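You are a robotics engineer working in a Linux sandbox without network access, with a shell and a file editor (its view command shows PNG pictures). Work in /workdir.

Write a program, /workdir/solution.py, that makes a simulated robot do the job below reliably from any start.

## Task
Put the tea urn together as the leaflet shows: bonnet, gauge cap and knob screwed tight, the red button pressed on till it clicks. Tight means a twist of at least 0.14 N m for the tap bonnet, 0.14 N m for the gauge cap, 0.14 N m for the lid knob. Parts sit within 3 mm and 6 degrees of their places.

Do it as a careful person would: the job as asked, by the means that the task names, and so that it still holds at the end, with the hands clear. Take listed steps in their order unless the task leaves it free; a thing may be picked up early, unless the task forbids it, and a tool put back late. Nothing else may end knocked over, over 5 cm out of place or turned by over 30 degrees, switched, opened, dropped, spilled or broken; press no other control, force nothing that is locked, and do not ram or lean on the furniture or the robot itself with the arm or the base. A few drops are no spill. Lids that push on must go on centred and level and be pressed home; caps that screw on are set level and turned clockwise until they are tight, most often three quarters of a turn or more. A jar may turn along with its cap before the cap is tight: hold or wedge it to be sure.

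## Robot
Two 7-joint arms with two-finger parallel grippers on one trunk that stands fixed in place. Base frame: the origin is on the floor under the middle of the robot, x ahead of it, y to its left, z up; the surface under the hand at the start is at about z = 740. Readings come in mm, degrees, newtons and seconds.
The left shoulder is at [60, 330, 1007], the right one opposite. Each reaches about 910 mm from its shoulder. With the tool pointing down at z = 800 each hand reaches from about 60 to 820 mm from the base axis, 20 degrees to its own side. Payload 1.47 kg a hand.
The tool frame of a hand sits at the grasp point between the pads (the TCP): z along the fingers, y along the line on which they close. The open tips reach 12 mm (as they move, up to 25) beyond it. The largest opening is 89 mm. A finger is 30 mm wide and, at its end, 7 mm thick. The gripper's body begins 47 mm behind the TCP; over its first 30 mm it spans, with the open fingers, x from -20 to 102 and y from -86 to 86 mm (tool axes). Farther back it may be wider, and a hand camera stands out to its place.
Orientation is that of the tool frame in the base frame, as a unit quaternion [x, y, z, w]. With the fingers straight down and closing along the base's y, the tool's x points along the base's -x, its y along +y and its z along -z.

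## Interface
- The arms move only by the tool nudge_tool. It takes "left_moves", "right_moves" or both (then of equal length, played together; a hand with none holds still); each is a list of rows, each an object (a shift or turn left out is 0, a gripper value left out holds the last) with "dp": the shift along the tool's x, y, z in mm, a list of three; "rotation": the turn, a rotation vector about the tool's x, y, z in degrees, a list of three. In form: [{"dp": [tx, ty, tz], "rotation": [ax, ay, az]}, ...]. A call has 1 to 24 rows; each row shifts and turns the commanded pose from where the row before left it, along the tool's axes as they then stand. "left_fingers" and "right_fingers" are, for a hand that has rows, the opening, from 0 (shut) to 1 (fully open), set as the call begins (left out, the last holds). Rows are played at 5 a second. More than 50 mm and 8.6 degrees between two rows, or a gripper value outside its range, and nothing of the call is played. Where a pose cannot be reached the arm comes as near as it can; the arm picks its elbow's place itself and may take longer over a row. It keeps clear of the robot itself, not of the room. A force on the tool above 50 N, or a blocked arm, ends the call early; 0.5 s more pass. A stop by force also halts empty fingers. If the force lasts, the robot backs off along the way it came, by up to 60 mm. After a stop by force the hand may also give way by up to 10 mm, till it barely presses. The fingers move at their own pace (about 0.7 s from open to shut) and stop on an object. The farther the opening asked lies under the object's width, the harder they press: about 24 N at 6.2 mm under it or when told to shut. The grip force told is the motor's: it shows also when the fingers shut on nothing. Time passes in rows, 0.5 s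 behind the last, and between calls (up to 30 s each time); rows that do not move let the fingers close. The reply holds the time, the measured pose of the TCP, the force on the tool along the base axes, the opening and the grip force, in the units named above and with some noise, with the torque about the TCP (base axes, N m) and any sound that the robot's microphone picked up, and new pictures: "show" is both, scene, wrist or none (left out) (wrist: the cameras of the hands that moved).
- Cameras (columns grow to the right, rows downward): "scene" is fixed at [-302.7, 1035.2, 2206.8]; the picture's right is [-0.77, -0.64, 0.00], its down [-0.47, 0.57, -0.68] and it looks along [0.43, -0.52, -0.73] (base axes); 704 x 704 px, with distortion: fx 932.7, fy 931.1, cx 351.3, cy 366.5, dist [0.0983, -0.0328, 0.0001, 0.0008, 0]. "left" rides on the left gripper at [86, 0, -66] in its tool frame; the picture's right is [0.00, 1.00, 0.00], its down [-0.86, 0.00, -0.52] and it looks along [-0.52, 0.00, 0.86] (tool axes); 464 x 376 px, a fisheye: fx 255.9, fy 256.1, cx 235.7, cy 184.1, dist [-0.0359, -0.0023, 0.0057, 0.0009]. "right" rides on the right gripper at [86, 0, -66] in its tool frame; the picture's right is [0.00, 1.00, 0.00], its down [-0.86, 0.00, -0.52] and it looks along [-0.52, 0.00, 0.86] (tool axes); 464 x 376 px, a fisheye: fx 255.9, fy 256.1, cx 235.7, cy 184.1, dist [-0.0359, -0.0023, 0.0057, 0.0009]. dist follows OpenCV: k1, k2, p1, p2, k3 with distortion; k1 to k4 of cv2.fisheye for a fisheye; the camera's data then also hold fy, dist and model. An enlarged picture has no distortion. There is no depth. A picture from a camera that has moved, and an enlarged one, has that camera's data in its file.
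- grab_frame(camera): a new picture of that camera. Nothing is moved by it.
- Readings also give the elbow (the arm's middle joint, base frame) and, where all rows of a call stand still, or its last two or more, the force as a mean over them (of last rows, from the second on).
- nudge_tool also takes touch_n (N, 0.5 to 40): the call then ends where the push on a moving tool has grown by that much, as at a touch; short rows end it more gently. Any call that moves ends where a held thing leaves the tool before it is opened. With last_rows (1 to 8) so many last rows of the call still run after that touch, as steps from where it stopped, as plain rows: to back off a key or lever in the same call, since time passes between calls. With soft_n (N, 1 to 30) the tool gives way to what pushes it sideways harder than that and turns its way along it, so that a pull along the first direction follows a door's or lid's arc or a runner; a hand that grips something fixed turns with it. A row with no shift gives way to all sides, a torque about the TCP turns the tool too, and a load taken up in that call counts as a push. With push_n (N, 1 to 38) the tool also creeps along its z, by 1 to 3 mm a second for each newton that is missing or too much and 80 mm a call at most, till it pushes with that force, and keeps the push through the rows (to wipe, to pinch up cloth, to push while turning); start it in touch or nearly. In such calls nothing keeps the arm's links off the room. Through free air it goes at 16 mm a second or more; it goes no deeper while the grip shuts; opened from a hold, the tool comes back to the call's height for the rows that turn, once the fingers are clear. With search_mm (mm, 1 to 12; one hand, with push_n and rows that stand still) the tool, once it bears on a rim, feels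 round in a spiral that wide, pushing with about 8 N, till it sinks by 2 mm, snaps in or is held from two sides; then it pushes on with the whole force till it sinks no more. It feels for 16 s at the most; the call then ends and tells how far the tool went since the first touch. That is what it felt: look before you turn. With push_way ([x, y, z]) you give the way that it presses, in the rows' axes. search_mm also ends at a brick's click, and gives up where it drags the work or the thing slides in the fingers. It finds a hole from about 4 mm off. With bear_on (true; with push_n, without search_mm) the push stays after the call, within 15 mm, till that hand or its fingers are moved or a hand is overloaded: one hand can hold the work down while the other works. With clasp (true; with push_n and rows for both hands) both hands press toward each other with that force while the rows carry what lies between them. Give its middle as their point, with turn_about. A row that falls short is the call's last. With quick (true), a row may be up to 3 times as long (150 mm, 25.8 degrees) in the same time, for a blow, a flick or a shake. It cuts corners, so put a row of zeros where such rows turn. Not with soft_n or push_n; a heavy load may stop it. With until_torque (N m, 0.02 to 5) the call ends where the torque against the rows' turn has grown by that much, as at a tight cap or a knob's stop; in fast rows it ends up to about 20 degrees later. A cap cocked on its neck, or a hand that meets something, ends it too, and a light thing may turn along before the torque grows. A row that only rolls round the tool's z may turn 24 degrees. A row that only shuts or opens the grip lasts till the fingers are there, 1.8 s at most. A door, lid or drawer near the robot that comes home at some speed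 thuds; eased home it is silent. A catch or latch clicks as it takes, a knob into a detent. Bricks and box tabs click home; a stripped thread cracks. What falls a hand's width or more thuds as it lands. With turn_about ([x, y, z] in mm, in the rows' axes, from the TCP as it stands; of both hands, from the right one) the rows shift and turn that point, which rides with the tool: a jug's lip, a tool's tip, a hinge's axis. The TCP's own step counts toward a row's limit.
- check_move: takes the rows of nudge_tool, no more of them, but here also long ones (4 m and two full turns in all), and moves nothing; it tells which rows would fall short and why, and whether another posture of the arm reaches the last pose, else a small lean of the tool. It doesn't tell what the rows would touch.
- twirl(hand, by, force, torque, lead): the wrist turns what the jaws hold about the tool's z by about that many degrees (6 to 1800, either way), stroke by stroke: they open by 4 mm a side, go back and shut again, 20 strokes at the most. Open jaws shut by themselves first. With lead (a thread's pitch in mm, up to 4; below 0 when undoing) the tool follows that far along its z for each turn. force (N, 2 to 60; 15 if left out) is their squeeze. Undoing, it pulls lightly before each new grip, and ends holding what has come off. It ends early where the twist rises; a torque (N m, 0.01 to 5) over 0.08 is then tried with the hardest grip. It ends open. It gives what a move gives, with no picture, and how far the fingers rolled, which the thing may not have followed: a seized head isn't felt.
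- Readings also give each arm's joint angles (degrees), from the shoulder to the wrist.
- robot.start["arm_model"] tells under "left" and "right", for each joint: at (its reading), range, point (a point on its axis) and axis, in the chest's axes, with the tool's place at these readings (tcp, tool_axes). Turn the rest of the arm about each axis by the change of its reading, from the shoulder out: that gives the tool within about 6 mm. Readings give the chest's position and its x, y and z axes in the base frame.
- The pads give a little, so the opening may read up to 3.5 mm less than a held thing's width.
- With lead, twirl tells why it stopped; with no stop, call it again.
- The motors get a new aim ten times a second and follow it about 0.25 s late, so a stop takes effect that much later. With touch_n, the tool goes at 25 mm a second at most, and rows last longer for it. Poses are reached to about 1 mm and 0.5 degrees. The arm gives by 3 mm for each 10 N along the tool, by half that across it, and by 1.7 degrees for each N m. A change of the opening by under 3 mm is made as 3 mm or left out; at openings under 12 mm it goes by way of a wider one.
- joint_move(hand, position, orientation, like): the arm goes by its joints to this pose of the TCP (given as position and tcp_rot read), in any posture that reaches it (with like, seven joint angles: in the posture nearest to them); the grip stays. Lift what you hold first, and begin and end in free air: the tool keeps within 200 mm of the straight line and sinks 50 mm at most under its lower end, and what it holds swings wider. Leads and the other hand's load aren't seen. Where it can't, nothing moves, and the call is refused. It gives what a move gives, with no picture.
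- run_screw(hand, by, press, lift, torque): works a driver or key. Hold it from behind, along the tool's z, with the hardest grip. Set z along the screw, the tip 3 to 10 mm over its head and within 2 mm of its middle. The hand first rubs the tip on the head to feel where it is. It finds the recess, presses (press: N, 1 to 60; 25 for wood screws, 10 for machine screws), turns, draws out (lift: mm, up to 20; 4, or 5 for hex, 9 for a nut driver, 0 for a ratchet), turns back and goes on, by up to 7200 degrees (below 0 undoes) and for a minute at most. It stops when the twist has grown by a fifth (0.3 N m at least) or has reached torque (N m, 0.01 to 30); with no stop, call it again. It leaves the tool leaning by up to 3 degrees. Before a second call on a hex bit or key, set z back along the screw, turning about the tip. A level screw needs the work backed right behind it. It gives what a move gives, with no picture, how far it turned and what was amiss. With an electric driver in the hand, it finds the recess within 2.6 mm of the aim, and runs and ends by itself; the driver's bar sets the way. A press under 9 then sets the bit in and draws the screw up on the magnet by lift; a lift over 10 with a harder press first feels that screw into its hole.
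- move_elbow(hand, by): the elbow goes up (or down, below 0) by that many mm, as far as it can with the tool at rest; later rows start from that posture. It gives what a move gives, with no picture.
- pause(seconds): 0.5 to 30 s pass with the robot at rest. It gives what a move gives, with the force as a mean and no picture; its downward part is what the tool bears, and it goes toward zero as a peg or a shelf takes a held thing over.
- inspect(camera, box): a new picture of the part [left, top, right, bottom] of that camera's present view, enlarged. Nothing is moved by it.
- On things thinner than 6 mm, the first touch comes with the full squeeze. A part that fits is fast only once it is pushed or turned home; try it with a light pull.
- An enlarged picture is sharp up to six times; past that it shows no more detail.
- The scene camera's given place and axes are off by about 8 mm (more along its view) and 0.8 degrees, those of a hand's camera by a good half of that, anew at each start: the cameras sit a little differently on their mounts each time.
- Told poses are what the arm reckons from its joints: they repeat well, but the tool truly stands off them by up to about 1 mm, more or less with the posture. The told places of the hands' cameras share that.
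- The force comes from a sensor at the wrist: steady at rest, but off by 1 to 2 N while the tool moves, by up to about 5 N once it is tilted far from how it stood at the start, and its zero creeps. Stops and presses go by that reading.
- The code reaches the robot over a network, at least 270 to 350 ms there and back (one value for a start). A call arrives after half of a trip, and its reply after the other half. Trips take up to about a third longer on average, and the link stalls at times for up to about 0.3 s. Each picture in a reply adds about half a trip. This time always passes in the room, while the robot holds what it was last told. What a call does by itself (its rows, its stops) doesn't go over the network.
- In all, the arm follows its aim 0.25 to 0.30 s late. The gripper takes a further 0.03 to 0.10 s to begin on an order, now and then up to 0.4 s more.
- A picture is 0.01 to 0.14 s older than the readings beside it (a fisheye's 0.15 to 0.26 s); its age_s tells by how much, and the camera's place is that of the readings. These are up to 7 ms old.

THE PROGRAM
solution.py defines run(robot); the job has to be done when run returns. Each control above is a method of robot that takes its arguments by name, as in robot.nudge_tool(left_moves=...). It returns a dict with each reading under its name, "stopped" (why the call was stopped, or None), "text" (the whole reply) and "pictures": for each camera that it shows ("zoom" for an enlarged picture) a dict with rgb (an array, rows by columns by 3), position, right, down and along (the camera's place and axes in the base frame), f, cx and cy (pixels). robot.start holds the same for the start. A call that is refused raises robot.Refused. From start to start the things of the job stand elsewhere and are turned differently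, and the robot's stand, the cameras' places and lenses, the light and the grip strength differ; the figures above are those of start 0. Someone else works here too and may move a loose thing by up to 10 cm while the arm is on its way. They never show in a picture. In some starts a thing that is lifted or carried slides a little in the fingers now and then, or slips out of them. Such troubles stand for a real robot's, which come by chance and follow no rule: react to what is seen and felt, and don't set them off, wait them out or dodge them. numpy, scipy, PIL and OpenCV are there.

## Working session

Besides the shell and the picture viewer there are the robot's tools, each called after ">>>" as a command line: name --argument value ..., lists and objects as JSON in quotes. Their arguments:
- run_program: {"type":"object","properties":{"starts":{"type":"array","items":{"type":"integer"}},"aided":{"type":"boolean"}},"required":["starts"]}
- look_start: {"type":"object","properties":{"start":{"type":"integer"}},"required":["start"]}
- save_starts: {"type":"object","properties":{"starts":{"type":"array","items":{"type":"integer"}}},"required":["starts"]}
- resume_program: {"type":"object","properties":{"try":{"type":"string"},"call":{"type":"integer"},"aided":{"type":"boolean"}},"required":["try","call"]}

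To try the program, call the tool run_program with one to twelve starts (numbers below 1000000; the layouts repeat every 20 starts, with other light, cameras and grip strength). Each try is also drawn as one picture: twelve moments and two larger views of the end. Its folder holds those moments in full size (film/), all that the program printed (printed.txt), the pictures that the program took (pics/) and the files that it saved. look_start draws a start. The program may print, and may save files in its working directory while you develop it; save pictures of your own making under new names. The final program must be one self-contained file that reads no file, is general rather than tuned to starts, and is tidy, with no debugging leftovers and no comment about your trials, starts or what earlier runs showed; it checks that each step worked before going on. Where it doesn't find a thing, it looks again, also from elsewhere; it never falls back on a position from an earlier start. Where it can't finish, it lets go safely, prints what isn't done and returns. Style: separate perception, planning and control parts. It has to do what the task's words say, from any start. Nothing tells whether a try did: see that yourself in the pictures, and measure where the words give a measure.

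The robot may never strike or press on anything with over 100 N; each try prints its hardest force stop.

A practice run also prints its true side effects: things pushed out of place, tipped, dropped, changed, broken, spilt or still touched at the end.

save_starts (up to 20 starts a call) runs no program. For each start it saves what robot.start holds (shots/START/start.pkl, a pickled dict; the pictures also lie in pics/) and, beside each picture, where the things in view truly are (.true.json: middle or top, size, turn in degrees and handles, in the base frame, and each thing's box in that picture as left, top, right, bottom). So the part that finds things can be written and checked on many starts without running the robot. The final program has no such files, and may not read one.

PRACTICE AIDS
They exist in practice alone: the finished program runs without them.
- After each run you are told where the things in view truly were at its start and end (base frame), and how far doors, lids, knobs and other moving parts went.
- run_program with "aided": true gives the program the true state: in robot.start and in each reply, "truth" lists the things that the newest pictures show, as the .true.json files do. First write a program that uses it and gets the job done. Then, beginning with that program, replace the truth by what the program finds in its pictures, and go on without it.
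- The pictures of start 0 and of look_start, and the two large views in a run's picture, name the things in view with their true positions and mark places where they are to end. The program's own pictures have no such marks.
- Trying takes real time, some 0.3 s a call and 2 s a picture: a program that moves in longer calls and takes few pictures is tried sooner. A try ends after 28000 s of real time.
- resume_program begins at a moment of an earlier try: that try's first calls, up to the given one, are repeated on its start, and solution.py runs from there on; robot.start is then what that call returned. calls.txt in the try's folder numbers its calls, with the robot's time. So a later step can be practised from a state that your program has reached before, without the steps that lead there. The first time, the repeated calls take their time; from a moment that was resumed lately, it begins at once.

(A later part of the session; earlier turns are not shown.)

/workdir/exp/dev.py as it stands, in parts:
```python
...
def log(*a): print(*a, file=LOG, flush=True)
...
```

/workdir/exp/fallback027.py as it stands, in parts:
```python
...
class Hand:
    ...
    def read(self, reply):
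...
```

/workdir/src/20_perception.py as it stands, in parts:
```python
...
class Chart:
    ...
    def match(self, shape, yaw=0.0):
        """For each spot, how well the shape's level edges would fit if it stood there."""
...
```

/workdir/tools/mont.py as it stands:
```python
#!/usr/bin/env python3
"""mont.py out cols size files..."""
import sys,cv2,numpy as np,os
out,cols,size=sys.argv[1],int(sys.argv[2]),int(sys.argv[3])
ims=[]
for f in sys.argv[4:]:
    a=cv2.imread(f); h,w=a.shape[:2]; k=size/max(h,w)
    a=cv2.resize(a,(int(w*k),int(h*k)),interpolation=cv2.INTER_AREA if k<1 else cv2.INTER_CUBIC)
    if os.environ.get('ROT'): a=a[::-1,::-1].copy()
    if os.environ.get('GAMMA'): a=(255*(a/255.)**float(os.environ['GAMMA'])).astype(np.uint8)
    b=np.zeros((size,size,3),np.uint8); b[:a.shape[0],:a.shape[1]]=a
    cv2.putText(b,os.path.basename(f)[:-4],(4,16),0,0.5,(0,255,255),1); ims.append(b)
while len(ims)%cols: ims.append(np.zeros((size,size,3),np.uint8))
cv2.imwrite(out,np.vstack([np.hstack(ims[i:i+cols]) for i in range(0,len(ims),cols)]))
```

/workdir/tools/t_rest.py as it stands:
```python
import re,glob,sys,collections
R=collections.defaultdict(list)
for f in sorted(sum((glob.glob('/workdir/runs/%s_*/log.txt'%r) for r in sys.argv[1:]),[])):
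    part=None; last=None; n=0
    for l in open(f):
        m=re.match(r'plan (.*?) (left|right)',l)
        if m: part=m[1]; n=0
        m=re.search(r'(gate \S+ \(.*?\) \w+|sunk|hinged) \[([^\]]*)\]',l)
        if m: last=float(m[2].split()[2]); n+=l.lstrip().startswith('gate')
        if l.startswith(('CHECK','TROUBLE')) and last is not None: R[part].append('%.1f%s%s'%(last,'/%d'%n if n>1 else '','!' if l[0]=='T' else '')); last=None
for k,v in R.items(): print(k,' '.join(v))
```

>>> run_program --starts '[76,77,78,79,80,81,82,83,84,85,86,87]' --aided false

```text
start 76: the program ran to its end; ended at 1254 s after 666 calls; force stops 0; side effects: none; picture: runs/030_start76/film.png
truly, at the start (base frame, mm): drip pan middle [509.0, 355.0, 750.0], turned -58.0 degrees; drip grid middle [404.0, 505.0, 753.0], turned -1.0 degrees; tap plunger middle [230.0, 47.0, 763.0], turned 156.0 degrees; tap spring middle [620.0, -57.0, 746.0], turned 89.0 degrees; gauge tube middle [586.0, -441.0, 822.0], turned -92.0 degrees; pump stem middle [492.0, 461.0, 801.0], turned -50.0 degrees; leaf basket middle [479.0, 213.0, 762.0], turned -115.0 degrees; white filter disc middle [361.0, 378.0, 756.0], turned -60.0 degrees; water spreader middle [318.0, 217.0, 748.0], turned 160.0 degrees; sealing ring middle [425.0, -424.0, 745.0], turned -88.0 degrees; urn lid middle [450.0, -229.0, 759.0], turned -83.0 degrees; tap bonnet middle [305.0, -276.0, 748.0], turned -96.0 degrees; red tap button middle [253.0, -248.0, 747.0], turned 140.0 degrees; gauge cap middle [698.0, -244.0, 754.0], turned -52.0 degrees; lid knob middle [639.0, -176.0, 751.0], turned -76.0 degrees; tea urn middle [410.0, -18.0, 868.0], turned -90.0 degrees
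truly, at the end (base frame, mm): drip pan middle [321.0, 0.0, 756.0], turned 90.0 degrees; drip grid middle [321.0, 0.0, 763.0], turned 90.0 degrees; sealing ring middle [460.0, 0.0, 978.0], turned -18.0 degrees; urn lid middle [460.0, 1.0, 1002.0], turned -63.0 degrees; tap bonnet middle [320.0, 0.0, 884.0], turned 98.0 degrees; red tap button middle [321.0, 0.0, 906.0], turned -80.0 degrees; gauge cap middle [460.0, -110.0, 1002.0], turned -43.0 degrees; lid knob middle [460.0, 1.0, 1023.0], turned -51.0 degrees; empty tier middle [385.0, -660.0, 765.0], turned -90.0 degrees; green chutney pot middle [483.0, -565.0, 753.0], turned -90.0 degrees; red pickle pot middle [557.0, -565.0, 753.0], turned -90.0 degrees
drip pan: the fingers don't hold the drip pan: they stand at 0.0 mm
drip pan: the drip pan is not where it was seen
urn lid: it slipped out of the fingers
fitted 15

start 77: the program ran to its end; ended at 1250 s after 649 calls; force stops 0; side effects: none; picture: runs/030_start77/film.png
truly, at the start (base frame, mm): drip pan middle [559.0, 476.0, 750.0], turned 131.0 degrees; drip grid middle [379.0, 452.0, 753.0], turned 129.0 degrees; tap plunger middle [271.0, -210.0, 763.0], turned 33.0 degrees; tap spring middle [632.0, 12.0, 746.0], turned -29.0 degrees; gauge tube middle [625.0, -402.0, 822.0], turned -61.0 degrees; pump stem middle [571.0, 347.0, 801.0], turned -116.0 degrees; leaf basket middle [560.0, 199.0, 762.0], turned -126.0 degrees; white filter disc middle [356.0, 319.0, 756.0], turned -134.0 degrees; water spreader middle [394.0, 173.0, 748.0], turned -95.0 degrees; sealing ring middle [374.0, -437.0, 745.0], turned 88.0 degrees; urn lid middle [413.0, -248.0, 759.0], turned -85.0 degrees; tap bonnet middle [229.0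, 143.0, 748.0], turned 104.0 degrees; red tap button middle [488.0, -446.0, 747.0], turned -94.0 degrees; gauge cap middle [661.0, -73.0, 754.0], turned 56.0 degrees; lid knob middle [634.0, -267.0, 751.0], turned -37.0 degrees; tea urn middle [410.0, -18.0, 868.0], turned -90.0 degrees
truly, at the end (base frame, mm): drip pan middle [321.0, 1.0, 756.0], turned 90.0 degrees; drip grid middle [321.0, 1.0, 763.0], turned -90.0 degrees; water spreader middle [460.0, -1.0, 958.0], turned -105.0 degrees; urn lid middle [461.0, 2.0, 1002.0], turned -57.0 degrees; gauge cap middle [460.0, -110.0, 1002.0], turned 48.0 degrees; lid knob middle [461.0, 2.0, 1023.0], turned 11.0 degrees; empty tier middle [385.0, -660.0, 765.0], turned -90.0 degrees; green chutney pot middle [483.0, -565.0, 753.0], turned -90.0 degrees; red pickle pot middle [557.0, -565.0, 753.0], turned -90.0 degrees
drip pan: the fingers don't hold the drip pan: they stand at 2.8 mm
drip pan: the drip pan is not where it was seen
fitted 15

start 78: the program ran to its end; ended at 1114 s after 591 calls; force stops 0; side effects: none; picture: runs/030_start78/film.png
truly, at the start (base frame, mm): drip pan middle [584.0, 567.0, 750.0], turned -9.0 degrees; drip grid middle [271.0, 249.0, 753.0], turned 62.0 degrees; tap plunger middle [219.0, 146.0, 763.0], turned -21.0 degrees; tap spring middle [532.0, -180.0, 746.0], turned 147.0 degrees; gauge tube middle [564.0, -317.0, 822.0], turned -59.0 degrees; pump stem middle [457.0, 409.0, 801.0], turned -4.0 degrees; leaf basket middle [544.0, 289.0, 762.0], turned -77.0 degrees; white filter disc middle [282.0, 441.0, 756.0], turned -66.0 degrees; water spreader middle [385.0, 288.0, 748.0], turned -88.0 degrees; sealing ring middle [340.0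, -347.0, 745.0], turned -114.0 degrees; urn lid middle [383.0, -128.0, 759.0], turned -90.0 degrees; tap bonnet middle [225.0, -5.0, 748.0], turned -64.0 degrees; red tap button middle [503.0, -238.0, 747.0], turned -155.0 degrees; gauge cap middle [614.0, 45.0, 754.0], turned -166.0 degrees; lid knob middle [246.0, -86.0, 751.0], turned -72.0 degrees; tea urn middle [410.0, 82.0, 868.0], turned -90.0 degrees
truly, at the end (base frame, mm): drip pan middle [321.0, 100.0, 756.0], turned -90.0 degrees; drip grid middle [321.0, 99.0, 763.0], turned -90.0 degrees; gauge tube middle [459.0, -10.0, 933.0], turned -18.0 degrees; water spreader middle [460.0, 99.0, 958.0], turned -113.0 degrees; urn lid middle [461.0, 101.0, 1002.0], turned -85.0 degrees; tap bonnet middle [320.0, 99.0, 884.0], turned 32.0 degrees; red tap button middle [320.0, 100.0, 906.0], turned -1.0 degrees; gauge cap middle [460.0, -10.0, 1002.0], turned -167.0 degrees; lid knob middle [461.0, 101.0, 1023.0], turned -90.0 degrees; empty tier middle [385.0, -560.0, 765.0], turned -90.0 degrees; green chutney pot middle [483.0, -465.0, 753.0], turned -90.0 degrees; chapati tier middle [390.0, -725.0, 765.0], turned -90.0 degrees; curry tier middle [540.0, -585.0, 765.0], turned -90.0 degrees; red pickle pot middle [557.0, -465.0, 753.0], turned -90.0 degrees
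drip grid: the drip grid is not where it was seen
fitted 15

start 79: the program ran to its end; ended at 1083 s after 550 calls; force stops 0; side effects: none; picture: runs/030_start79/film.png
truly, at the start (base frame, mm): drip pan middle [555.0, 506.0, 750.0], turned 83.0 degrees; drip grid middle [420.0, 503.0, 753.0], turned 114.0 degrees; tap plunger middle [238.0, -16.0, 763.0], turned 169.0 degrees; tap spring middle [583.0, 106.0, 746.0], turned -1.0 degrees; gauge tube middle [543.0, -387.0, 822.0], turned -119.0 degrees; pump stem middle [536.0, 385.0, 801.0], turned -97.0 degrees; leaf basket middle [548.0, 224.0, 762.0], turned 115.0 degrees; white filter disc middle [315.0, 341.0, 756.0], turned 164.0 degrees; water spreader middle [331.0, 202.0, 748.0], turned -96.0 degrees; sealing ring middle [281.0, -446.0, 745.0], turned 110.0 degrees; urn lid middle [461.0, -230.0, 759.0], turned -86.0 degrees; tap bonnet middle [238.0, 39.0, 748.0], turned 39.0 degrees; red tap button middle [665.0, -353.0, 747.0], turned -83.0 degrees; gauge cap middle [584.0, -216.0, 754.0], turned -61.0 degrees; lid knob middle [643.0, -24.0, 751.0], turned -84.0 degrees; tea urn middle [410.0, -18.0, 868.0], turned -90.0 degrees
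truly, at the end (base frame, mm): drip pan middle [321.0, 1.0, 756.0], turned 90.0 degrees; drip grid middle [321.0, 0.0, 763.0], turned -90.0 degrees; gauge tube middle [459.0, -109.0, 933.0], turned -98.0 degrees; water spreader middle [459.0, 0.0, 958.0], turned -107.0 degrees; urn lid middle [460.0, 2.0, 1002.0], turned -61.0 degrees; tap bonnet middle [320.0, 1.0, 884.0], turned -123.0 degrees; red tap button middle [319.0, 1.0, 906.0], turned 88.0 degrees; gauge cap middle [460.0, -110.0, 1002.0], turned -54.0 degrees; lid knob middle [460.0, 2.0, 1023.0], turned -7.0 degrees; empty tier middle [385.0, -660.0, 765.0], turned -90.0 degrees; green chutney pot middle [483.0, -565.0, 753.0], turned -90.0 degrees; red pickle pot middle [557.0, -565.0, 753.0], turned -90.0 degrees
fitted 15

start 80: the program ran to its end; ended at 1072 s after 559 calls; force stops 0; side effects: none; picture: runs/030_start80/film.png
truly, at the start (base frame, mm): drip pan middle [683.0, 403.0, 750.0], turned 112.0 degrees; drip grid middle [343.0, 351.0, 753.0], turned -9.0 degrees; tap plunger middle [479.0, 464.0, 763.0], turned -73.0 degrees; tap spring middle [573.0, -245.0, 746.0], turned 177.0 degrees; gauge tube middle [693.0, -327.0, 822.0], turned -84.0 degrees; pump stem middle [431.0, 354.0, 801.0], turned -149.0 degrees; leaf basket middle [645.0, 268.0, 762.0], turned 28.0 degrees; white filter disc middle [344.0, 230.0, 756.0], turned 2.0 degrees; water spreader middle [485.0, 243.0, 748.0], turned -90.0 degrees; sealing ring middle [425.0, -421.0, 745.0], turned -96.0 degrees; urn lid middle [413.0, -193.0, 759.0], turned -15.0 degrees; tap bonnet middle [302.0, -5.0, 748.0], turned 59.0 degrees; red tap button middle [712.0, 115.0, 747.0], turned 51.0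 degrees; gauge cap middle [747.0, -434.0, 754.0], turned -143.0 degrees; lid knob middle [603.0, -192.0, 751.0], turned -129.0 degrees; tea urn middle [510.0, 32.0, 868.0], turned -90.0 degrees
truly, at the end (base frame, mm): drip pan middle [421.0, 50.0, 756.0], turned 90.0 degrees; drip grid middle [421.0, 50.0, 763.0], turned 90.0 degrees; water spreader middle [561.0, 50.0, 958.0], turned -95.0 degrees; urn lid middle [560.0, 51.0, 1002.0], turned 11.0 degrees; tap bonnet middle [420.0, 50.0, 884.0], turned 165.0 degrees; red tap button middle [420.0, 49.0, 906.0], turned 164.0 degrees; gauge cap middle [560.0, -60.0, 1002.0], turned -103.0 degrees; lid knob middle [560.0, 51.0, 1023.0], turned -99.0 degrees; empty tier middle [485.0, -610.0, 765.0], turned -90.0 degrees
fitted 15

start 81: the program ran to its end; ended at 1150 s after 605 calls; force stops 0; side effects: none; picture: runs/030_start81/film.png
truly, at the start (base frame, mm): drip pan middle [708.0, 409.0, 750.0], turned -175.0 degrees; drip grid middle [528.0, 411.0, 753.0], turned 29.0 degrees; tap plunger middle [419.0, 355.0, 763.0], turned -136.0 degrees; tap spring middle [695.0, -381.0, 746.0], turned 123.0 degrees; gauge tube middle [821.0, -487.0, 822.0], turned -72.0 degrees; pump stem middle [696.0, 209.0, 801.0], turned 16.0 degrees; leaf basket middle [578.0, 107.0, 762.0], turned 89.0 degrees; white filter disc middle [579.0, 292.0, 756.0], turned 165.0 degrees; water spreader middle [418.0, 168.0, 748.0], turned 88.0 degrees; sealing ring middle [461.0, -520.0, 745.0], turned 73.0 degrees; urn lid middle [504.0, -319.0, 759.0], turned -178.0 degrees; tap bonnet middle [629.0, -296.0, 748.0], turned 48.0 degrees; red tap button middle [362.0, -262.0, 747.0], turned 75.0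 degrees; gauge cap middle [650.0, -536.0, 754.0], turned 151.0 degrees; lid knob middle [386.0, -201.0, 751.0], turned 89.0 degrees; tea urn middle [560.0, -68.0, 868.0], turned -90.0 degrees
truly, at the end (base frame, mm): drip pan middle [471.0, -49.0, 756.0], turned -90.0 degrees; drip grid middle [471.0, -49.0, 763.0], turned -90.0 degrees; gauge tube middle [611.0, -160.0, 933.0], turned 36.0 degrees; white filter disc middle [610.0, -49.0, 925.0], turned -105.0 degrees; water spreader middle [610.0, -49.0, 958.0], turned 48.0 degrees; sealing ring middle [610.0, -51.0, 978.0], turned 123.0 degrees; urn lid middle [611.0, -49.0, 1002.0], turned -159.0 degrees; tap bonnet middle [470.0, -50.0, 884.0], turned -134.0 degrees; red tap button middle [471.0, -51.0, 906.0], turned -159.0 degrees; gauge cap middle [610.0, -160.0, 1002.0], turned 118.0 degrees; lid knob middle [611.0, -49.0, 1023.0], turned 99.0 degrees
fitted 15

start 82: the program ran to its end; ended at 1059 s after 553 calls; force stops 0; side effects: none; picture: runs/030_start82/film.png
truly, at the start (base frame, mm): drip pan middle [607.0, 538.0, 750.0], turned 130.0 degrees; drip grid middle [403.0, 474.0, 753.0], turned -46.0 degrees; tap plunger middle [397.0, 183.0, 763.0], turned -159.0 degrees; tap spring middle [642.0, -375.0, 746.0], turned -115.0 degrees; gauge tube middle [598.0, -318.0, 822.0], turned -91.0 degrees; pump stem middle [680.0, 417.0, 801.0], turned -99.0 degrees; leaf basket middle [641.0, 238.0, 762.0], turned -178.0 degrees; white filter disc middle [560.0, 406.0, 756.0], turned -48.0 degrees; water spreader middle [502.0, 247.0, 748.0], turned -78.0 degrees; sealing ring middle [431.0, -402.0, 745.0], turned -30.0 degrees; urn lid middle [514.0, -180.0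, 759.0], turned -83.0 degrees; tap bonnet middle [382.0, -213.0, 748.0], turned -21.0 degrees; red tap button middle [323.0, -167.0, 747.0], turned 167.0 degrees; gauge cap middle [708.0, -460.0, 754.0], turned -164.0 degrees; lid knob middle [643.0, -116.0, 751.0], turned -158.0 degrees; tea urn middle [510.0, 32.0, 868.0], turned -90.0 degrees
truly, at the end (base frame, mm): drip pan middle [420.0, 51.0, 756.0], turned 90.0 degrees; drip grid middle [420.0, 51.0, 763.0], turned 89.0 degrees; water spreader middle [560.0, 50.0, 958.0], turned -82.0 degrees; urn lid middle [558.0, 51.0, 1002.0], turned -62.0 degrees; gauge cap middle [559.0, -60.0, 1002.0], turned -149.0 degrees; lid knob middle [558.0, 51.0, 1023.0], turned -132.0 degrees; empty tier middle [485.0, -610.0, 765.0], turned -90.0 degrees
fitted 15

start 83: the program ran to its end; ended at 1911 s after 897 calls; force stops 0; side effects: none; picture: runs/030_start83/film.png
truly, at the start (base frame, mm): drip pan middle [376.0, 411.0, 750.0], turned 70.0 degrees; drip grid middle [365.0, 41.0, 753.0], turned -93.0 degrees; tap plunger middle [467.0, 24.0, 763.0], turned 117.0 degrees; tap spring middle [749.0, -278.0, 746.0], turned 109.0 degrees; gauge tube middle [676.0, -486.0, 822.0], turned -102.0 degrees; pump stem middle [703.0, -201.0, 801.0], turned -23.0 degrees; leaf basket middle [613.0, 71.0, 762.0], turned -94.0 degrees; white filter disc middle [415.0, 253.0, 756.0], turned 86.0 degrees; water spreader middle [566.0, 247.0, 748.0], turned 71.0 degrees; sealing ring middle [449.0, -558.0, 745.0], turned -92.0 degrees; urn lid middle [475.0, -340.0, 759.0], turned -86.0 degrees; tap bonnet middle [352.0, -345.0, 748.0], turned 128.0 degrees; red tap button middle [630.0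, -415.0, 747.0], turned 96.0 degrees; gauge cap middle [674.0, -333.0, 754.0], turned 124.0 degrees; lid knob middle [734.0, -609.0, 751.0], turned -111.0 degrees; tea urn middle [510.0, -118.0, 868.0], turned -90.0 degrees
truly, at the end (base frame, mm): drip pan middle [421.0, -100.0, 756.0], turned -90.0 degrees; drip grid middle [421.0, -99.0, 763.0], turned -90.0 degrees; tap plunger middle [419.0, -100.0, 885.0], turned -128.0 degrees; gauge tube middle [676.0, -486.0, 822.0], turned -102.0 degrees; pump stem middle [703.0, -201.0, 801.0], turned -23.0 degrees; leaf basket middle [613.0, 71.0, 762.0], turned -94.0 degrees; white filter disc middle [415.0, 253.0, 756.0], turned 86.0 degrees; water spreader middle [566.0, 247.0, 748.0], turned 71.0 degrees; sealing ring middle [449.0, -558.0, 745.0], turned -92.0 degrees; urn lid middle [475.0, -340.0, 759.0], turned -86.0 degrees; tap bonnet middle [352.0, -345.0, 748.0], turned 128.0 degrees; red tap button middle [630.0, -415.0, 747.0], turned 96.0 degrees; gauge cap middle [674.0, -333.0, 754.0], turned 124.0 degrees; lid knob middle [734.0, -609.0, 751.0], turned -111.0 degrees; red tin lid middle [495.0, 689.0, 746.0], turned -90.0 degrees
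tap spring: the right arm was stopped: stopped (right hand): the held thing left the tool; the commanded pose is now the measured one
tap spring: no hand can take the tap spring where it is
tap spring: no hand can take the tap spring where it is
tap spring: no hand can take the tap spring where it is
tap spring: the fingers don't hold the tap spring: they stand at 0.0 mm
STOP RuntimeError('clock')
fitted 3

start 84: the program ran to its end; ended at 978 s after 522 calls; force stops 0; side effects: none; picture: runs/030_start84/film.png
truly, at the start (base frame, mm): drip pan middle [535.0, 420.0, 750.0], turned -94.0 degrees; drip grid middle [535.0, 511.0, 753.0], turned -51.0 degrees; tap plunger middle [245.0, 148.0, 763.0], turned -160.0 degrees; tap spring middle [508.0, -418.0, 746.0], turned 137.0 degrees; gauge tube middle [564.0, -474.0, 822.0], turned -94.0 degrees; pump stem middle [606.0, 285.0, 801.0], turned 154.0 degrees; leaf basket middle [525.0, 175.0, 762.0], turned -90.0 degrees; white filter disc middle [390.0, 423.0, 756.0], turned 134.0 degrees; water spreader middle [337.0, 193.0, 748.0], turned -82.0 degrees; sealing ring middle [335.0, -485.0, 745.0], turned -96.0 degrees; urn lid middle [420.0, -282.0, 759.0], turned -93.0 degrees; tap bonnet middle [246.0, -288.0, 748.0], turned -18.0 degrees; red tap button middle [542.0, -295.0, 747.0], turned 149.0 degrees; gauge cap middle [667.0, -303.0, 754.0], turned -156.0 degrees; lid knob middle [591.0, -177.0, 751.0], turned -97.0 degrees; tea urn middle [410.0, -18.0, 868.0], turned -90.0 degrees
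truly, at the end (base frame, mm): drip pan middle [321.0, 0.0, 756.0], turned -90.0 degrees; drip grid middle [321.0, 0.0, 763.0], turned 90.0 degrees; water spreader middle [461.0, -1.0, 958.0], turned -92.0 degrees; urn lid middle [461.0, 1.0, 1002.0], turned -54.0 degrees; tap bonnet middle [320.0, -1.0, 884.0], turned 131.0 degrees; red tap button middle [320.0, 0.0, 906.0], turned -42.0 degrees; lid knob middle [461.0, 1.0, 1023.0], turned -67.0 degrees; empty tier middle [385.0, -660.0, 765.0], turned -90.0 degrees; green chutney pot middle [483.0, -565.0, 753.0], turned -90.0 degrees; red pickle pot middle [557.0, -565.0, 753.0], turned -90.0 degrees; tube holder middle [564.0, -474.0, 757.0], turned -94.0 degrees
fitted 15

start 85: the program ran to its end; ended at 1228 s after 644 calls; force stops 0; side effects: none; picture: runs/030_start85/film.png
truly, at the start (base frame, mm): drip pan middle [553.0, 449.0, 750.0], turned -17.0 degrees; drip grid middle [448.0, 489.0, 753.0], turned -117.0 degrees; tap plunger middle [602.0, 306.0, 763.0], turned 150.0 degrees; tap spring middle [241.0, -64.0, 746.0], turned 102.0 degrees; gauge tube middle [556.0, -339.0, 822.0], turned -117.0 degrees; pump stem middle [439.0, 375.0, 801.0], turned -138.0 degrees; leaf basket middle [533.0, 212.0, 762.0], turned -95.0 degrees; white filter disc middle [295.0, 397.0, 756.0], turned 35.0 degrees; water spreader middle [372.0, 218.0, 748.0], turned -85.0 degrees; sealing ring middle [294.0, -419.0, 745.0], turned 92.0 degrees; urn lid middle [353.0, -211.0, 759.0], turned -68.0 degrees; tap bonnet middle [722.0, -72.0, 748.0], turned 29.0 degrees; red tap button middle [607.0, 106.0, 747.0], turned -15.0 degrees; gauge cap middle [479.0, -371.0, 754.0], turned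 -128.0 degrees; lid knob middle [428.0, -429.0, 751.0], turned 5.0 degrees; tea urn middle [410.0, 32.0, 868.0], turned -90.0 degrees
truly, at the end (base frame, mm): drip pan middle [321.0, 50.0, 756.0], turned 90.0 degrees; drip grid middle [321.0, 50.0, 763.0], turned 90.0 degrees; water spreader middle [461.0, 50.0, 958.0], turned -111.0 degrees; urn lid middle [460.0, 51.0, 1002.0], turned -50.0 degrees; tap bonnet middle [320.0, 50.0, 884.0], turned -40.0 degrees; red tap button middle [320.0, 49.0, 906.0], turned 176.0 degrees; gauge cap middle [460.0, -60.0, 1002.0], turned -99.0 degrees; lid knob middle [460.0, 51.0, 1023.0], turned 60.0 degrees; empty tier middle [385.0, -610.0, 765.0], turned -90.0 degrees; green chutney pot middle [483.0, -515.0, 753.0], turned -90.0 degrees; red pickle pot middle [557.0, -515.0, 753.0], turned -90.0 degrees; chapati tier middle [390.0, -775.0, 765.0], turned -90.0 degrees; curry tier middle [540.0, -635.0, 765.0], turned -90.0 degrees
tap bonnet: the tap bonnet is not where it was seen
fitted 15

start 86: the program ran to its end; ended at 1053 s after 545 calls; force stops 0; side effects: none; picture: runs/030_start86/film.png
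truly, at the start (base frame, mm): drip pan middle [561.0, 425.0, 750.0], turned 25.0 degrees; drip grid middle [448.0, 396.0, 753.0], turned -86.0 degrees; tap plunger middle [497.0, 225.0, 763.0], turned 141.0 degrees; tap spring middle [629.0, -70.0, 746.0], turned 115.0 degrees; gauge tube middle [718.0, -414.0, 822.0], turned -66.0 degrees; pump stem middle [590.0, 277.0, 801.0], turned -35.0 degrees; leaf basket middle [572.0, 119.0, 762.0], turned -88.0 degrees; white filter disc middle [352.0, 276.0, 756.0], turned -63.0 degrees; water spreader middle [421.0, 128.0, 748.0], turned -91.0 degrees; sealing ring middle [452.0, -497.0, 745.0], turned 90.0 degrees; urn lid middle [458.0, -307.0, 759.0], turned -79.0 degrees; tap bonnet middle [284.0, -169.0, 748.0], turned 143.0 degrees; red tap button middle [614.0, -373.0, 747.0], turned 162.0 degrees; gauge cap middle [325.0, -345.0, 754.0], turned 176.0 degrees; lid knob middle [630.0, -500.0, 751.0], turned 107.0 degrees; tea urn middle [460.0, -68.0, 868.0], turned -90.0 degrees
truly, at the end (base frame, mm): drip pan middle [371.0, -51.0, 756.0], turned 90.0 degrees; drip grid middle [371.0, -51.0, 763.0], turned 90.0 degrees; water spreader middle [509.0, -51.0, 958.0], turned -101.0 degrees; urn lid middle [511.0, -50.0, 1002.0], turned -43.0 degrees; tap bonnet middle [370.0, -51.0, 884.0], turned -72.0 degrees; red tap button middle [370.0, -50.0, 906.0], turned -28.0 degrees; gauge cap middle [510.0, -160.0, 1002.0], turned -155.0 degrees; lid knob middle [511.0, -50.0, 1023.0], turned 176.0 degrees; empty tier middle [435.0, -710.0, 765.0], turned -90.0 degrees; green chutney pot middle [533.0, -615.0, 753.0], turned -90.0 degrees; red tin lid middle [445.0, 739.0, 746.0], turned -90.0 degrees
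fitted 15

start 87: the program ran to its end; ended at 1011 s after 522 calls; force stops 0; side effects: none; picture: runs/030_start87/film.png
truly, at the start (base frame, mm): drip pan middle [315.0, 408.0, 750.0], turned 162.0 degrees; drip grid middle [313.0, 253.0, 753.0], turned -5.0 degrees; tap plunger middle [228.0, 104.0, 763.0], turned -159.0 degrees; tap spring middle [201.0, -162.0, 746.0], turned 90.0 degrees; gauge tube middle [673.0, -446.0, 822.0], turned -84.0 degrees; pump stem middle [544.0, 324.0, 801.0], turned -176.0 degrees; leaf basket middle [671.0, -103.0, 762.0], turned -13.0 degrees; white filter disc middle [417.0, 321.0, 756.0], turned -90.0 degrees; water spreader middle [456.0, 132.0, 748.0], turned 23.0 degrees; sealing ring middle [325.0, -507.0, 745.0], turned 169.0 degrees; urn lid middle [340.0, -290.0, 759.0], turned -98.0 degrees; tap bonnet middle [286.0, 80.0, 748.0], turned 136.0 degrees; red tap button middle [588.0, -230.0, 747.0], turned -7.0 degrees; gauge cap middle [541.0, -209.0, 754.0], turned -114.0 degrees; lid knob middle [550.0, -321.0, 751.0], turned 72.0 degrees; tea urn middle [410.0, -68.0, 868.0], turned -90.0 degrees
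truly, at the end (base frame, mm): drip pan middle [321.0, -49.0, 756.0], turned -90.0 degrees; drip grid middle [321.0, -49.0, 763.0], turned -90.0 degrees; gauge tube middle [460.0, -159.0, 933.0], turned -54.0 degrees; water spreader middle [460.0, -50.0, 958.0], turned 13.0 degrees; sealing ring middle [459.0, -50.0, 978.0], turned -105.0 degrees; urn lid middle [461.0, -49.0, 1002.0], turned -77.0 degrees; tap bonnet middle [320.0, -50.0, 884.0], turned 83.0 degrees; red tap button middle [321.0, -50.0, 906.0], turned 178.0 degrees; gauge cap middle [460.0, -160.0, 1002.0], turned -107.0 degrees; lid knob middle [461.0, -49.0, 1023.0], turned 112.0 degrees; empty tier middle [385.0, -710.0, 765.0], turned -90.0 degrees; green chutney pot middle [483.0, -615.0, 753.0], turned -90.0 degrees; red tin lid middle [395.0, 739.0, 746.0], turned -90.0 degrees
fitted 15
```

```bash
cd /workdir; cp solution.py exp/fallback030.py; grep -n "TROUBLE\|search\|found\|=== state\|^plan" runs/030_start83/log.txt | cut -c1-260 | tail -50; python3 tools/t_rest.py 030
```

```text
91:=== state 71 surveyed cpu 23
92:=== state 71 drip pan cpu 23
93:plan drip pan left pitch 32 -> 32 yaw 162 -> 0 risk 3 cost 23 tilt 0 final
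134:=== state 96 drip grid cpu 25
135:plan drip grid left pitch 28 -> 28 yaw -6 -> 0 risk 8 cost 26 tilt 0 final
180:=== state 124 tap plunger cpu 27
181:plan tap plunger left pitch 10 -> 10 yaw -90 -> 25 risk 5 cost 13 tilt 0 final
218:=== state 146 tap spring cpu 29
219:plan tap spring right pitch 10 -> 10 yaw 90 -> -25 risk 4 cost 13 tilt 0 final
254:TROUBLE tap spring the right arm was stopped: stopped (right hand): the held thing left the tool; the commanded pose is now the measured one
302:=== state 222 surveyed cpu 31
303:search tap spring [array([ 677.5, -157. ,  740. ])] [array([359.95, 439.1 , 740.  ]), array([ 895.75, -655.75,  740.  ]), array([ 905.5, -538. ,  740. ]), array([ 704.5 , -745.75,  740.  ])] [array([ 895.75, -655.75,  740.  ]), array([ 905.5, -538. ,  740.
357:   found tap spring [351.34 464.71 745.68] tilt 86 low -0.9 sup 0.52
376:   found tap spring [ 707.67 -187.74  745.95] tilt 90 low -0.2 sup 1.00
377:TROUBLE tap spring no hand can take the tap spring where it is
423:=== state 286 surveyed cpu 79
424:search tap spring [array([ 677.5, -157. ,  740. ])] [array([ 893.5, -656.5,  740. ]), array([ 590.41, -736.12,  740.  ]), array([ 514. , -710.5,  740. ]), array([358.69, 440.46, 740.  ])] [array([ 893.5, -656.5,  740. ]), array([ 514. , -710.5,  740. ])]
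442:   found tap spring [ 707.63 -187.07  746.11] tilt 90 low -0.0 sup 1.00
443:TROUBLE tap spring no hand can take the tap spring where it is
489:=== state 335 surveyed cpu 90
490:search tap spring [array([ 677.5, -157. ,  740. ])] [array([ 727.97, -749.42,  740.  ]), array([360.07, 439.29, 740.  ])] [array([ 727.97, -749.42,  740.  ])]
535:   found tap spring [ 707.05 -760.72  749.13] tilt 55 low 0.6 sup 0.63
580:   found tap spring [ 712.43 -172.44  750.45] tilt 69 low 2.6 sup 1.00
581:TROUBLE tap spring no hand can take the tap spring where it is
627:=== state 389 surveyed cpu 132
628:search tap spring [array([ 677.5, -157. ,  740. ])] [array([ 919.75, -684.25,  740.  ]), array([358.71, 439.82, 740.  ]), array([ 727.  , -745.75,  740.  ]), array([ 672.25, -754.  ,  740.  ])] [array([ 919.75, -684.25,  740.  ]), array([ 727.  , -745.75, 
673:   found tap spring [ 643.84 -133.75  747.21] tilt 110 low -0.7 sup 0.53
729:   found tap spring [343.16 464.71 745.6 ] tilt 85 low -1.0 sup 0.50
775:   found tap spring [ 708.7  -764.95  749.82] tilt 54 low 1.2 sup 0.68
832:   found tap spring [ 653.73 -732.51  747.42] tilt 38 low -1.1 sup 0.49
897:=== state 489 surveyed cpu 248
898:search tap spring [array([ 755.5, -437.5,  740. ])] [array([ 808.23, -439.73,  740.  ]), array([ 666.25, -746.5 ,  740.  ]), array([918.64, -63.56, 740.  ]), array([ 746.5 , -279.25,  740.  ]), array([ 581.54, -742.46,  740.  ]), array([ 677.5, -350.5,  74
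980:   found tap spring [ 828.87 -426.12  747.83] tilt 69 low -0.1 sup 0.20
1070:   found tap spring [ 764.85 -442.97  747.83] tilt 20 low 0.1 sup 0.22
1132:   found tap spring [ 679.23 -735.87  748.5 ] tilt 114 low 0.3 sup 0.71
1235:   found tap spring [ 770.5  -274.04  747.38] tilt 24 low -0.8 sup 0.24
1299:=== state 730 surveyed cpu 475
1300:search tap spring [array([ 694. , -119.5,  740. ])] [array([846.99, -57.98, 740.  ]), array([ 694. , -122.5,  740. ]), array([ 571.75, -730.75,  740.  ]), array([628.69, -36.54, 740.  ]), array([799.75, 446.75, 740.  ]), array([933.25, 455.  , 740.  ]), a
1346:   found tap spring [847.19 -23.01 746.17] tilt 88 low -0.2 sup 0.29
1364:   found tap spring [714.65 -96.32 745.99] tilt 90 low -0.2 sup 0.92
1365:plan tap spring right pitch 20 -> 20 yaw 115 -> -125 risk 34 cost 45 tilt 90 ('to', array([465.65, 102.67, 747.05]), 90)
1380:TROUBLE tap spring the fingers don't hold the tap spring: they stand at 0.0 mm
1437:=== state 809 surveyed cpu 523
1438:search tap spring [array([ 715., -412.,  740.])] [array([359.22, 439.76, 740.  ]), array([ 902.5, -704.5,  740. ]), array([ 637. , -737.5,  740. ]), array([ 613.75, -743.5 ,  740.  ]), array([ 647.5, -730. ,  740. ])] [array([ 902.5, -704.5,  740. ]), arr
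1492:   found tap spring [354.98 464.87 745.58] tilt 86 low -0.9 sup 0.53
1578:   found tap spring [ 713.51 -424.02  747.  ] tilt 66 low -1.1 sup 0.26
1600:    self.search(part)
1602:  File "solution.py", line 2149, in search
1646:=== state 898 end cpu 654
drip pan 6.3 6.8 6.1 6.0 6.0 6.7 6.3 6.5 6.7 6.5 5.9 6.3
drip grid 10.7 11.2 10.3 10.4 11.2 10.3 10.7 10.4 10.3 11.4 10.2 10.4
tap plunger 121.8 122.0 122.0 121.8 121.9 122.1 121.8 122.0 122.2 122.0 121.8 122.0
tap spring 141.1 141.8 142.4 141.7 142.9 141.8 142.0 142.1 142.2 142.1 141.5
tap bonnet 142.0/2 141.7/2 141.6/2 141.8/2 141.5/2 141.8/2 140.8/4 141.9/2 141.8/2 141.4/2 141.2/2
red tap button 160.7 160.0 160.1 160.3 160.3 159.8 160.0 160.3 160.2 160.1 159.9
gauge tube 118.8/2 119.4/2 119.0/2 119.3/2 118.8/2 119.1/2 119.1/2 118.7/2 119.3/2 119.2/2 119.0/2
gauge cap 253.6 253.5 253.8 254.0 253.6 253.4 253.9 253.8 253.8 253.6 253.4
pump stem 109.9 110.3 110.1 110.1 110.4 109.9 110.2 110.2 110.0 110.3 110.0
leaf basket 180.3 180.0 179.8 180.1 180.0 180.3 180.4 180.4 179.8 179.6 180.2
white filter disc 169.5 169.8 169.5 169.6 170.0 169.8 169.3 169.4 169.5 169.2 169.4
water spreader 210.5 210.6 210.3 210.6 210.5 210.5 210.3 210.5 210.3 210.6 210.5
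sealing ring 247.3 247.2 247.6 247.8 247.8 247.9 248.3 247.0 247.6 248.0 247.4
urn lid 243.3 243.3 243.3 243.1 243.2 243.2 242.9 243.1 243.2 243.2 243.2
lid knob 276.3 277.3 276.9 276.4 277.3 277.1 277.1 276.4 276.5 276.9 277.1
```

View /workdir/runs/030_start83/film.png

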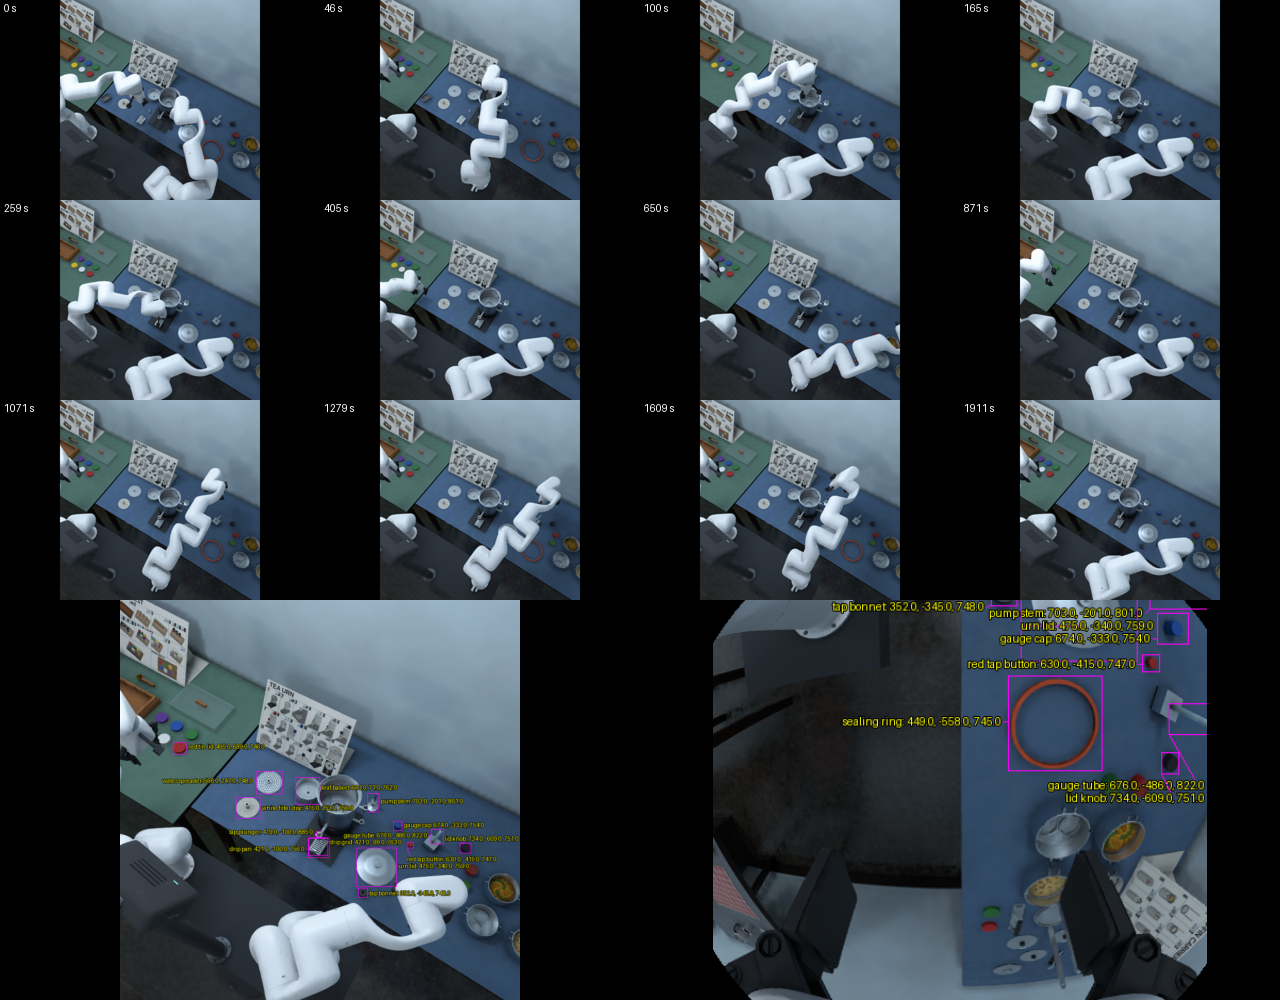

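```bash
cd /workdir; sed -n 219,256p runs/030_start83/log.txt | cut -c1-200; sed -n 303p runs/030_start83/log.txt;  sed -n 358,377p runs/030_start83/log.txt | cut -c1-200; ls runs/030_start83/pics | grep -v json | sed -n 40,80p | tr '\n' ' '
```

```text
plan tap spring right pitch 10 -> 10 yaw 90 -> -25 risk 4 cost 13 tilt 0 final
#147 267s nudge l 3  p [ 420.   -99.8 1062. ] yaw 25.0 f [ 0.4 -0.3  0.5] m [0.08 0.07 0.02] gap 16.0 0.0 
#148 270s joint l 0  p [ 489.3  295.4 1111.9] yaw 57.8 f [ 0.1 -0.4  0.3] m [0.09 0.02 0.  ] gap 16.0 0.1 
#149 272s joint l 0  p [ 290.   519.8 1109.4] yaw 89.9 f [ 0.3 -0.2  0.4] m [ 0.05  0.04 -0.01] gap 16.0 0.0 
#150 278s joint r 0  p [ 707.1 -282.7 1062.1] yaw 90.1 f [ 0.  -0.2  0. ] m [0.02 0.   0.  ] gap 88.7 0.0 
#151 279s nudge r 1 {'right_fingers': 0.38} p [ 707.  -282.7 1062.3] yaw 90.0 f [0.1 0.  0.1] m [0.   0.01 0.  ] gap 34.0 0.0 
#152 281s nudge r 1  p [ 722.5 -279.  1033.9] yaw 90.1 f [ 0.  -0.1  0. ] m [ 0.02  0.01 -0.01] gap 34.0 0.1 
#153 282s nudge r 1  p [ 736.2 -281.9 1009.5] yaw 90.1 f [-0.4 -0.2  1.6] m [ 0.01 -0.04 -0.01] gap 34.0 0.0 
#154 284s pause r 0 {'seconds': 0.5} p [ 736.1 -282.  1006.3] yaw 89.9 f [ 0.1 -0.2  0. ] m [ 0.02  0.02 -0.01] gap 34.0 0.0 
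#155 285s nudge r 1  p [ 736.5 -283.3  976.5] yaw 89.9 f [ 0.2 -0.2 -0.1] m [0.02 0.03 0.  ] gap 34.0 0.0 
#156 287s nudge r 1  p [ 751.  -279.3  949.7] yaw 89.9 f [-0.1  0.   0. ] m [ 0.   -0.01 -0.01] gap 34.0 0.1 
#157 289s nudge r 1  p [ 751.4 -278.9  919.4] yaw 89.9 f [ 0.  -0.1 -0.1] m [ 0.01  0.01 -0.01] gap 34.0 0.0 
#158 291s nudge r 1  p [ 751.  -279.   891.7] yaw 89.9 f [ 0.1 -0.2  0. ] m [0.03 0.02 0.  ] gap 34.0 0.1 
#159 292s nudge r 1  p [ 750.6 -278.9  862.7] yaw 90.0 f [-0.1 -0.1 -0.8] m [ 0.02  0.   -0.01] gap 34.0 0.1 
#160 293s nudge r 1  p [ 750.8 -278.9  833.8] yaw 90.0 f [ 0.2  0.1 -0.4] m [-0.02  0.03  0.  ] gap 34.0 0.0 
#161 294s nudge r 1  p [ 752.3 -279.5  809.5] yaw 90.1 f [ 0.1 -0.1  1.4] m [-0.02  0.   -0.01] gap 34.0 0.1 
#162 296s pause r 0 {'seconds': 0.5} p [ 751.4 -278.6  806.3] yaw 89.9 f [ 0.1 -0.3  0. ] m [0.05 0.02 0.  ] gap 34.0 0.1 
#163 grab_frame right 
   fit 19 at [ 749.   -278.26  740.  ] d [-2.    0.24  0.  ] [0. 0. 0.] sup 0.84
#164 299s nudge r 9 {'touch_n': 4.0} p [ 749.4 -278.7  772.7] yaw 89.9 f [ 0.2 -0.3 -0.1] m [0.04 0.04 0.01] gap 34.0 0.1 
#165 301s nudge r 1 {'right_fingers': 0.0} p [ 749.5 -278.7  772.9] yaw 89.9 f [-0.2 -0.3  1.9] m [0.03 0.05 0.01] gap 13.9 20.5 
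   gap 13.9 20.5 [-0.2 -0.3  1.9]
#166 303s nudge r 3  p [ 748.5 -278.6  805.5] yaw 89.9 f [ 0.4 -0.2 -0.1] m [0.03 0.06 0.  ] gap 13.9 20.9 
   carrying ['69', '158', '158', '275', '295', '295', '246', '256', '295', '295', '230']
#167 304s nudge r 1  p [ 749.  -278.6  831.5] yaw 89.9 f [ 0.  -0.1 -0.4] m [ 0.02  0.01 -0.01] gap 13.9 20.6 
#168 305s joint r 0  p [ 742.7 -267.5  841.3] yaw 98.6 f [0.2 0.  0. ] m [0.01 0.04 0.  ] gap 13.9 21.2 
#169 306s joint r 0  p [ 721.6 -232.4  930.7] yaw 123.8 f [ 0.1 -0.3 -0.3] m [ 0.04  0.02 -0.01] gap 13.9 20.8 
#170 308s joint r 0  p [ 704.3 -212.   930.8] yaw 140.7 f [ 0.3 -0.6  0.3] m [0.08 0.04 0.  ] gap 13.9 21.1 
#171 309s joint r 0  p [ 664.2 -173.5 1048.7] yaw 174.1 f [0.5 0.2 0.1] m [-0.03  0.08 -0.01] gap 13.9 21.0 
#172 311s joint r 0  p [ 641.5 -157.3 1069.1] yaw -169.1 f [ 0.1 -0.4  0.5] m [0.05 0.03 0.01] gap 13.9 20.4 
#173 312s joint r 0  p [ 604.7 -136.9 1068. ] yaw -143.7 f [ 0.4 -0.2 -0.1] m [ 0.03  0.08 -0.01] gap 13.9 21.8 
#174 314s joint r 0  p [ 566.3 -120.2 1020.7] yaw -118.3 f [ 0.3 -0.1 -0.1] m [ 0.02  0.05 -0.01] gap 13.9 20.6 
#175 316s joint r 0  p [ 540.4 -111.6 1030.3] yaw -101.3 f [ 0.3 -0.2  0.1] m [ 0.05  0.03 -0.01] gap 13.9 20.5 
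#176 317s joint r 0  p [ 501.7 -103.7 1067.6] yaw -77.4 f [ 0.  -0.5  0.4] m [0.08 0.02 0.  ] gap 0.0 16.8 STOP (right hand): the held thing left the tool; the commanded pose is now the measured one
    TEXT ['heard: thud']
TROUBLE tap spring the right arm was stopped: stopped (right hand): the held thing left the tool; the commanded pose is now the measured one
#177 319s nudge r 1 {'right_fingers': 0.11} p [ 501.5 -103.2 1066.9] yaw -77.5 f [ 0.3 -0.3 -0.1] m [0.05 0.05 0.  ] gap 10.0 0.1 
#178 322s joint r 0  p [ 325.1 -205.  1070.2] yaw -0.2 f [ 0.4 -0.1  0.4] m [0.02 0.06 0.  ] gap 10.0 0.0 
search tap spring [array([ 677.5, -157. ,  740. ])] [array([359.95, 439.1 , 740.  ]), array([ 895.75, -655.75,  740.  ]), array([ 905.5, -538. ,  740. ]), array([ 704.5 , -745.75,  740.  ])] [array([ 895.75, -655.75,  740.  ]), array([ 905.5, -538. ,  740. ]), array([ 704.5 , -745.75,  740.  ])]
#237 446s nudge l 5  p [ 360.1  438.5 1047. ] yaw -60.1 f [ 0.5 -0.3  0.3] m [0.09 0.07 0.  ] gap 88.4 0.1 
#238 451s joint l 0  p [ 290.3  519.3 1110.3] yaw 90.0 f [ 0.6 -0.6  0.6] m [ 0.13  0.09 -0.01] gap 88.4 0.1 
#239 456s joint r 0  p [ 678.8 -197.3 1052.9] yaw 90.1 f [ 0.6 -0.3  0.4] m [0.02 0.07 0.02] gap 88.7 0.0 
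#240 459s nudge r 6  p [ 677.5 -197.5  828.8] yaw 90.2 f [ 0.5 -0.6  0. ] m [0.07 0.07 0.02] gap 88.7 0.1 
#241 460s pause r 0 {'seconds': 0.5} p [ 677.3 -197.5  828.4] yaw 90.1 f [ 0.3 -0.5  0. ] m [0.06 0.05 0.01] gap 88.7 0.0 
#242 inspect right 
   lying 0 0 -54 0.12 [ 0.19 -0.43  0.02  2.49  3.2  -0.03 -0.   -0.01]
   lying 90 120 -45 0.18 [-0.07  0.23  0.7  -0.69  1.19 -0.    0.    0.01]
   lying 90 -60 -46 0.18 [ 0.4   0.61  0.67  0.24 -0.4  -1.78 -0.01  0.01]
   lying 90 30 -54 0.12 [-0.21  0.25  0.45 -0.05 -0.01 -2.27  0.    0.01]
   lying 0 0 -25 0.25 [-0.54 -0.03 -0.47 -1.64  0.79 -0.01  0.01 -0.  ]
   lying 90 78 -26 0.33 [ 0.48  0.13  0.1  -0.02 -0.08 -1.95 -0.01  0.  ]
   lying 90 -102 -27 0.32 [ 0.48 -0.08 -0.24 -0.01 -0.06 -1.99 -0.01 -0.  ]
   lying 90 -12 -28 0.24 [ 0.06 -0.1   0.13 -0.75  0.04  5.48 -0.   -0.  ]
   lying 0 0 -18 0.31 [-0.2   0.1   0.44  5.88  7.96  0.03  0.    0.  ]
   lying 90 78 12 1.00 [-0.5   0.13  0.02 -0.03 -0.13 -1.93  0.01  0.  ]
   lying 90 -102 16 1.00 [-0.61  0.45 -0.15 -0.02 -0.08 -1.97  0.01  0.  ]
   lying 90 132 -10 0.42 [ 0.5  -0.49  2.12  2.01 -2.27 -4.8  -0.01  0.01]
   found tap spring [ 707.67 -187.74  745.95] tilt 90 low -0.2 sup 1.00
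TROUBLE tap spring no hand can take the tap spring where it is
227_right.png 230_right.png 234_right.png 237_right.png 243_left.png 246_left.png 249_left.png 252_left.png 255_left.png 259_left.png 263_zoom.png 269_zoom.png 274_zoom.png 281_zoom.png 286_right.png 289_right.png 292_right.png 295_right.png 298_right.png 302_right.png 305_right.png 308_right.png 312_left.png 316_left.png 319_left.png 322_left.png 325_left.png 328_left.png 334_zoom.png 338_right.png 341_right.png 345_right.png 348_right.png 351_right.png 354_right.png 357_right.png 360_right.png 364_left.png 368_left.png 371_left.png 374_left.png 
```

```bash
cd /workdir; python3 - <<'E'
import re,glob
for f in sorted(sum((glob.glob('/workdir/runs/%s_*/log.txt'%r) for r in ('020','023','025','027','030')),[])):
    L=open(f).read().split('\n'); part=None; g=None; urn=None
    for i,l in enumerate(L):
        m=re.match(r'plan (.*?) (left|right)',l)
        if m: part=m[1]
        m=re.match(r'cal .*\[([^\]]*)\] \S+ \S+$',l)
        if m: urn=[float(x) for x in m[1].split()]
        m=re.match(r'#(\d+) (\d+)s (\w+).* p \[([^\]]*)\]',l)
        if m and "_fingers': 0.0}" in l: g=m
        if m and 'left the tool' in l and g:
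            p=[float(x) for x in m[4].split()]; q=[float(x) for x in g[4].split()]
            print(f[14:25],part,m[3],'dt',int(m[2])-int(g[2]),'rise %.0f'%(p[2]-q[2]),'away %.0f'%((p[0]-q[0])**2+(p[1]-q[1])**2)**.5,'urn r %.0f'%((p[0]-urn[0])**2+(p[1]-urn[1])**2)**.5 if urn else '')
E
python3 tools/mont.py view/a.png 2 600 runs/030_start83/pics/234_right.png runs/030_start83/pics/237_right.png runs/030_start83/pics/305_right.png runs/030_start83/pics/308_right.png
```

```text
020_start20 leaf basket nudge dt 1 rise 54 away 0 urn r 284
020_start22 tap plunger joint dt 6 rise 293 away 34 urn r 182
020_start24 drip pan nudge dt 20 rise 118 away 462 urn r 221
020_start24 tap spring nudge dt 3 rise 58 away 1 urn r 421
020_start34 drip grid nudge dt 2 rise 55 away 0 urn r 528
020_start34 pump stem nudge dt 2 rise 59 away 1 urn r 277
020_start35 pump stem nudge dt 2 rise 56 away 0 urn r 214
020_start36 water spreader nudge dt 4 rise 185 away 1 urn r 259
020_start38 drip grid nudge dt 1 rise 52 away 1 urn r 209
020_start38 sealing ring nudge dt 2 rise 57 away 1 urn r 504
023_start41 drip pan joint dt 15 rise 294 away 30 urn r 487
023_start41 tap plunger joint dt 7 rise 301 away 201 urn r 247
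023_start41 tap plunger joint dt 7 rise 299 away 75 urn r 335
023_start47 white filter disc joint dt 6 rise 308 away 175 urn r 200
025_start54 urn lid nudge dt 4 rise 259 away 0 urn r 254
025_start62 gauge tube nudge dt 1 rise 40 away 0 urn r 369
027_start70 urn lid nudge dt 4 rise 260 away 0 urn r 255
027_start71 drip pan joint dt 6 rise 208 away 13 urn r 248
027_start73 pump stem nudge dt 2 rise 59 away 0 urn r 341
030_start76 urn lid nudge dt 1 rise 61 away 0 urn r 228
030_start83 tap spring joint dt 16 rise 295 away 303 urn r 58
```

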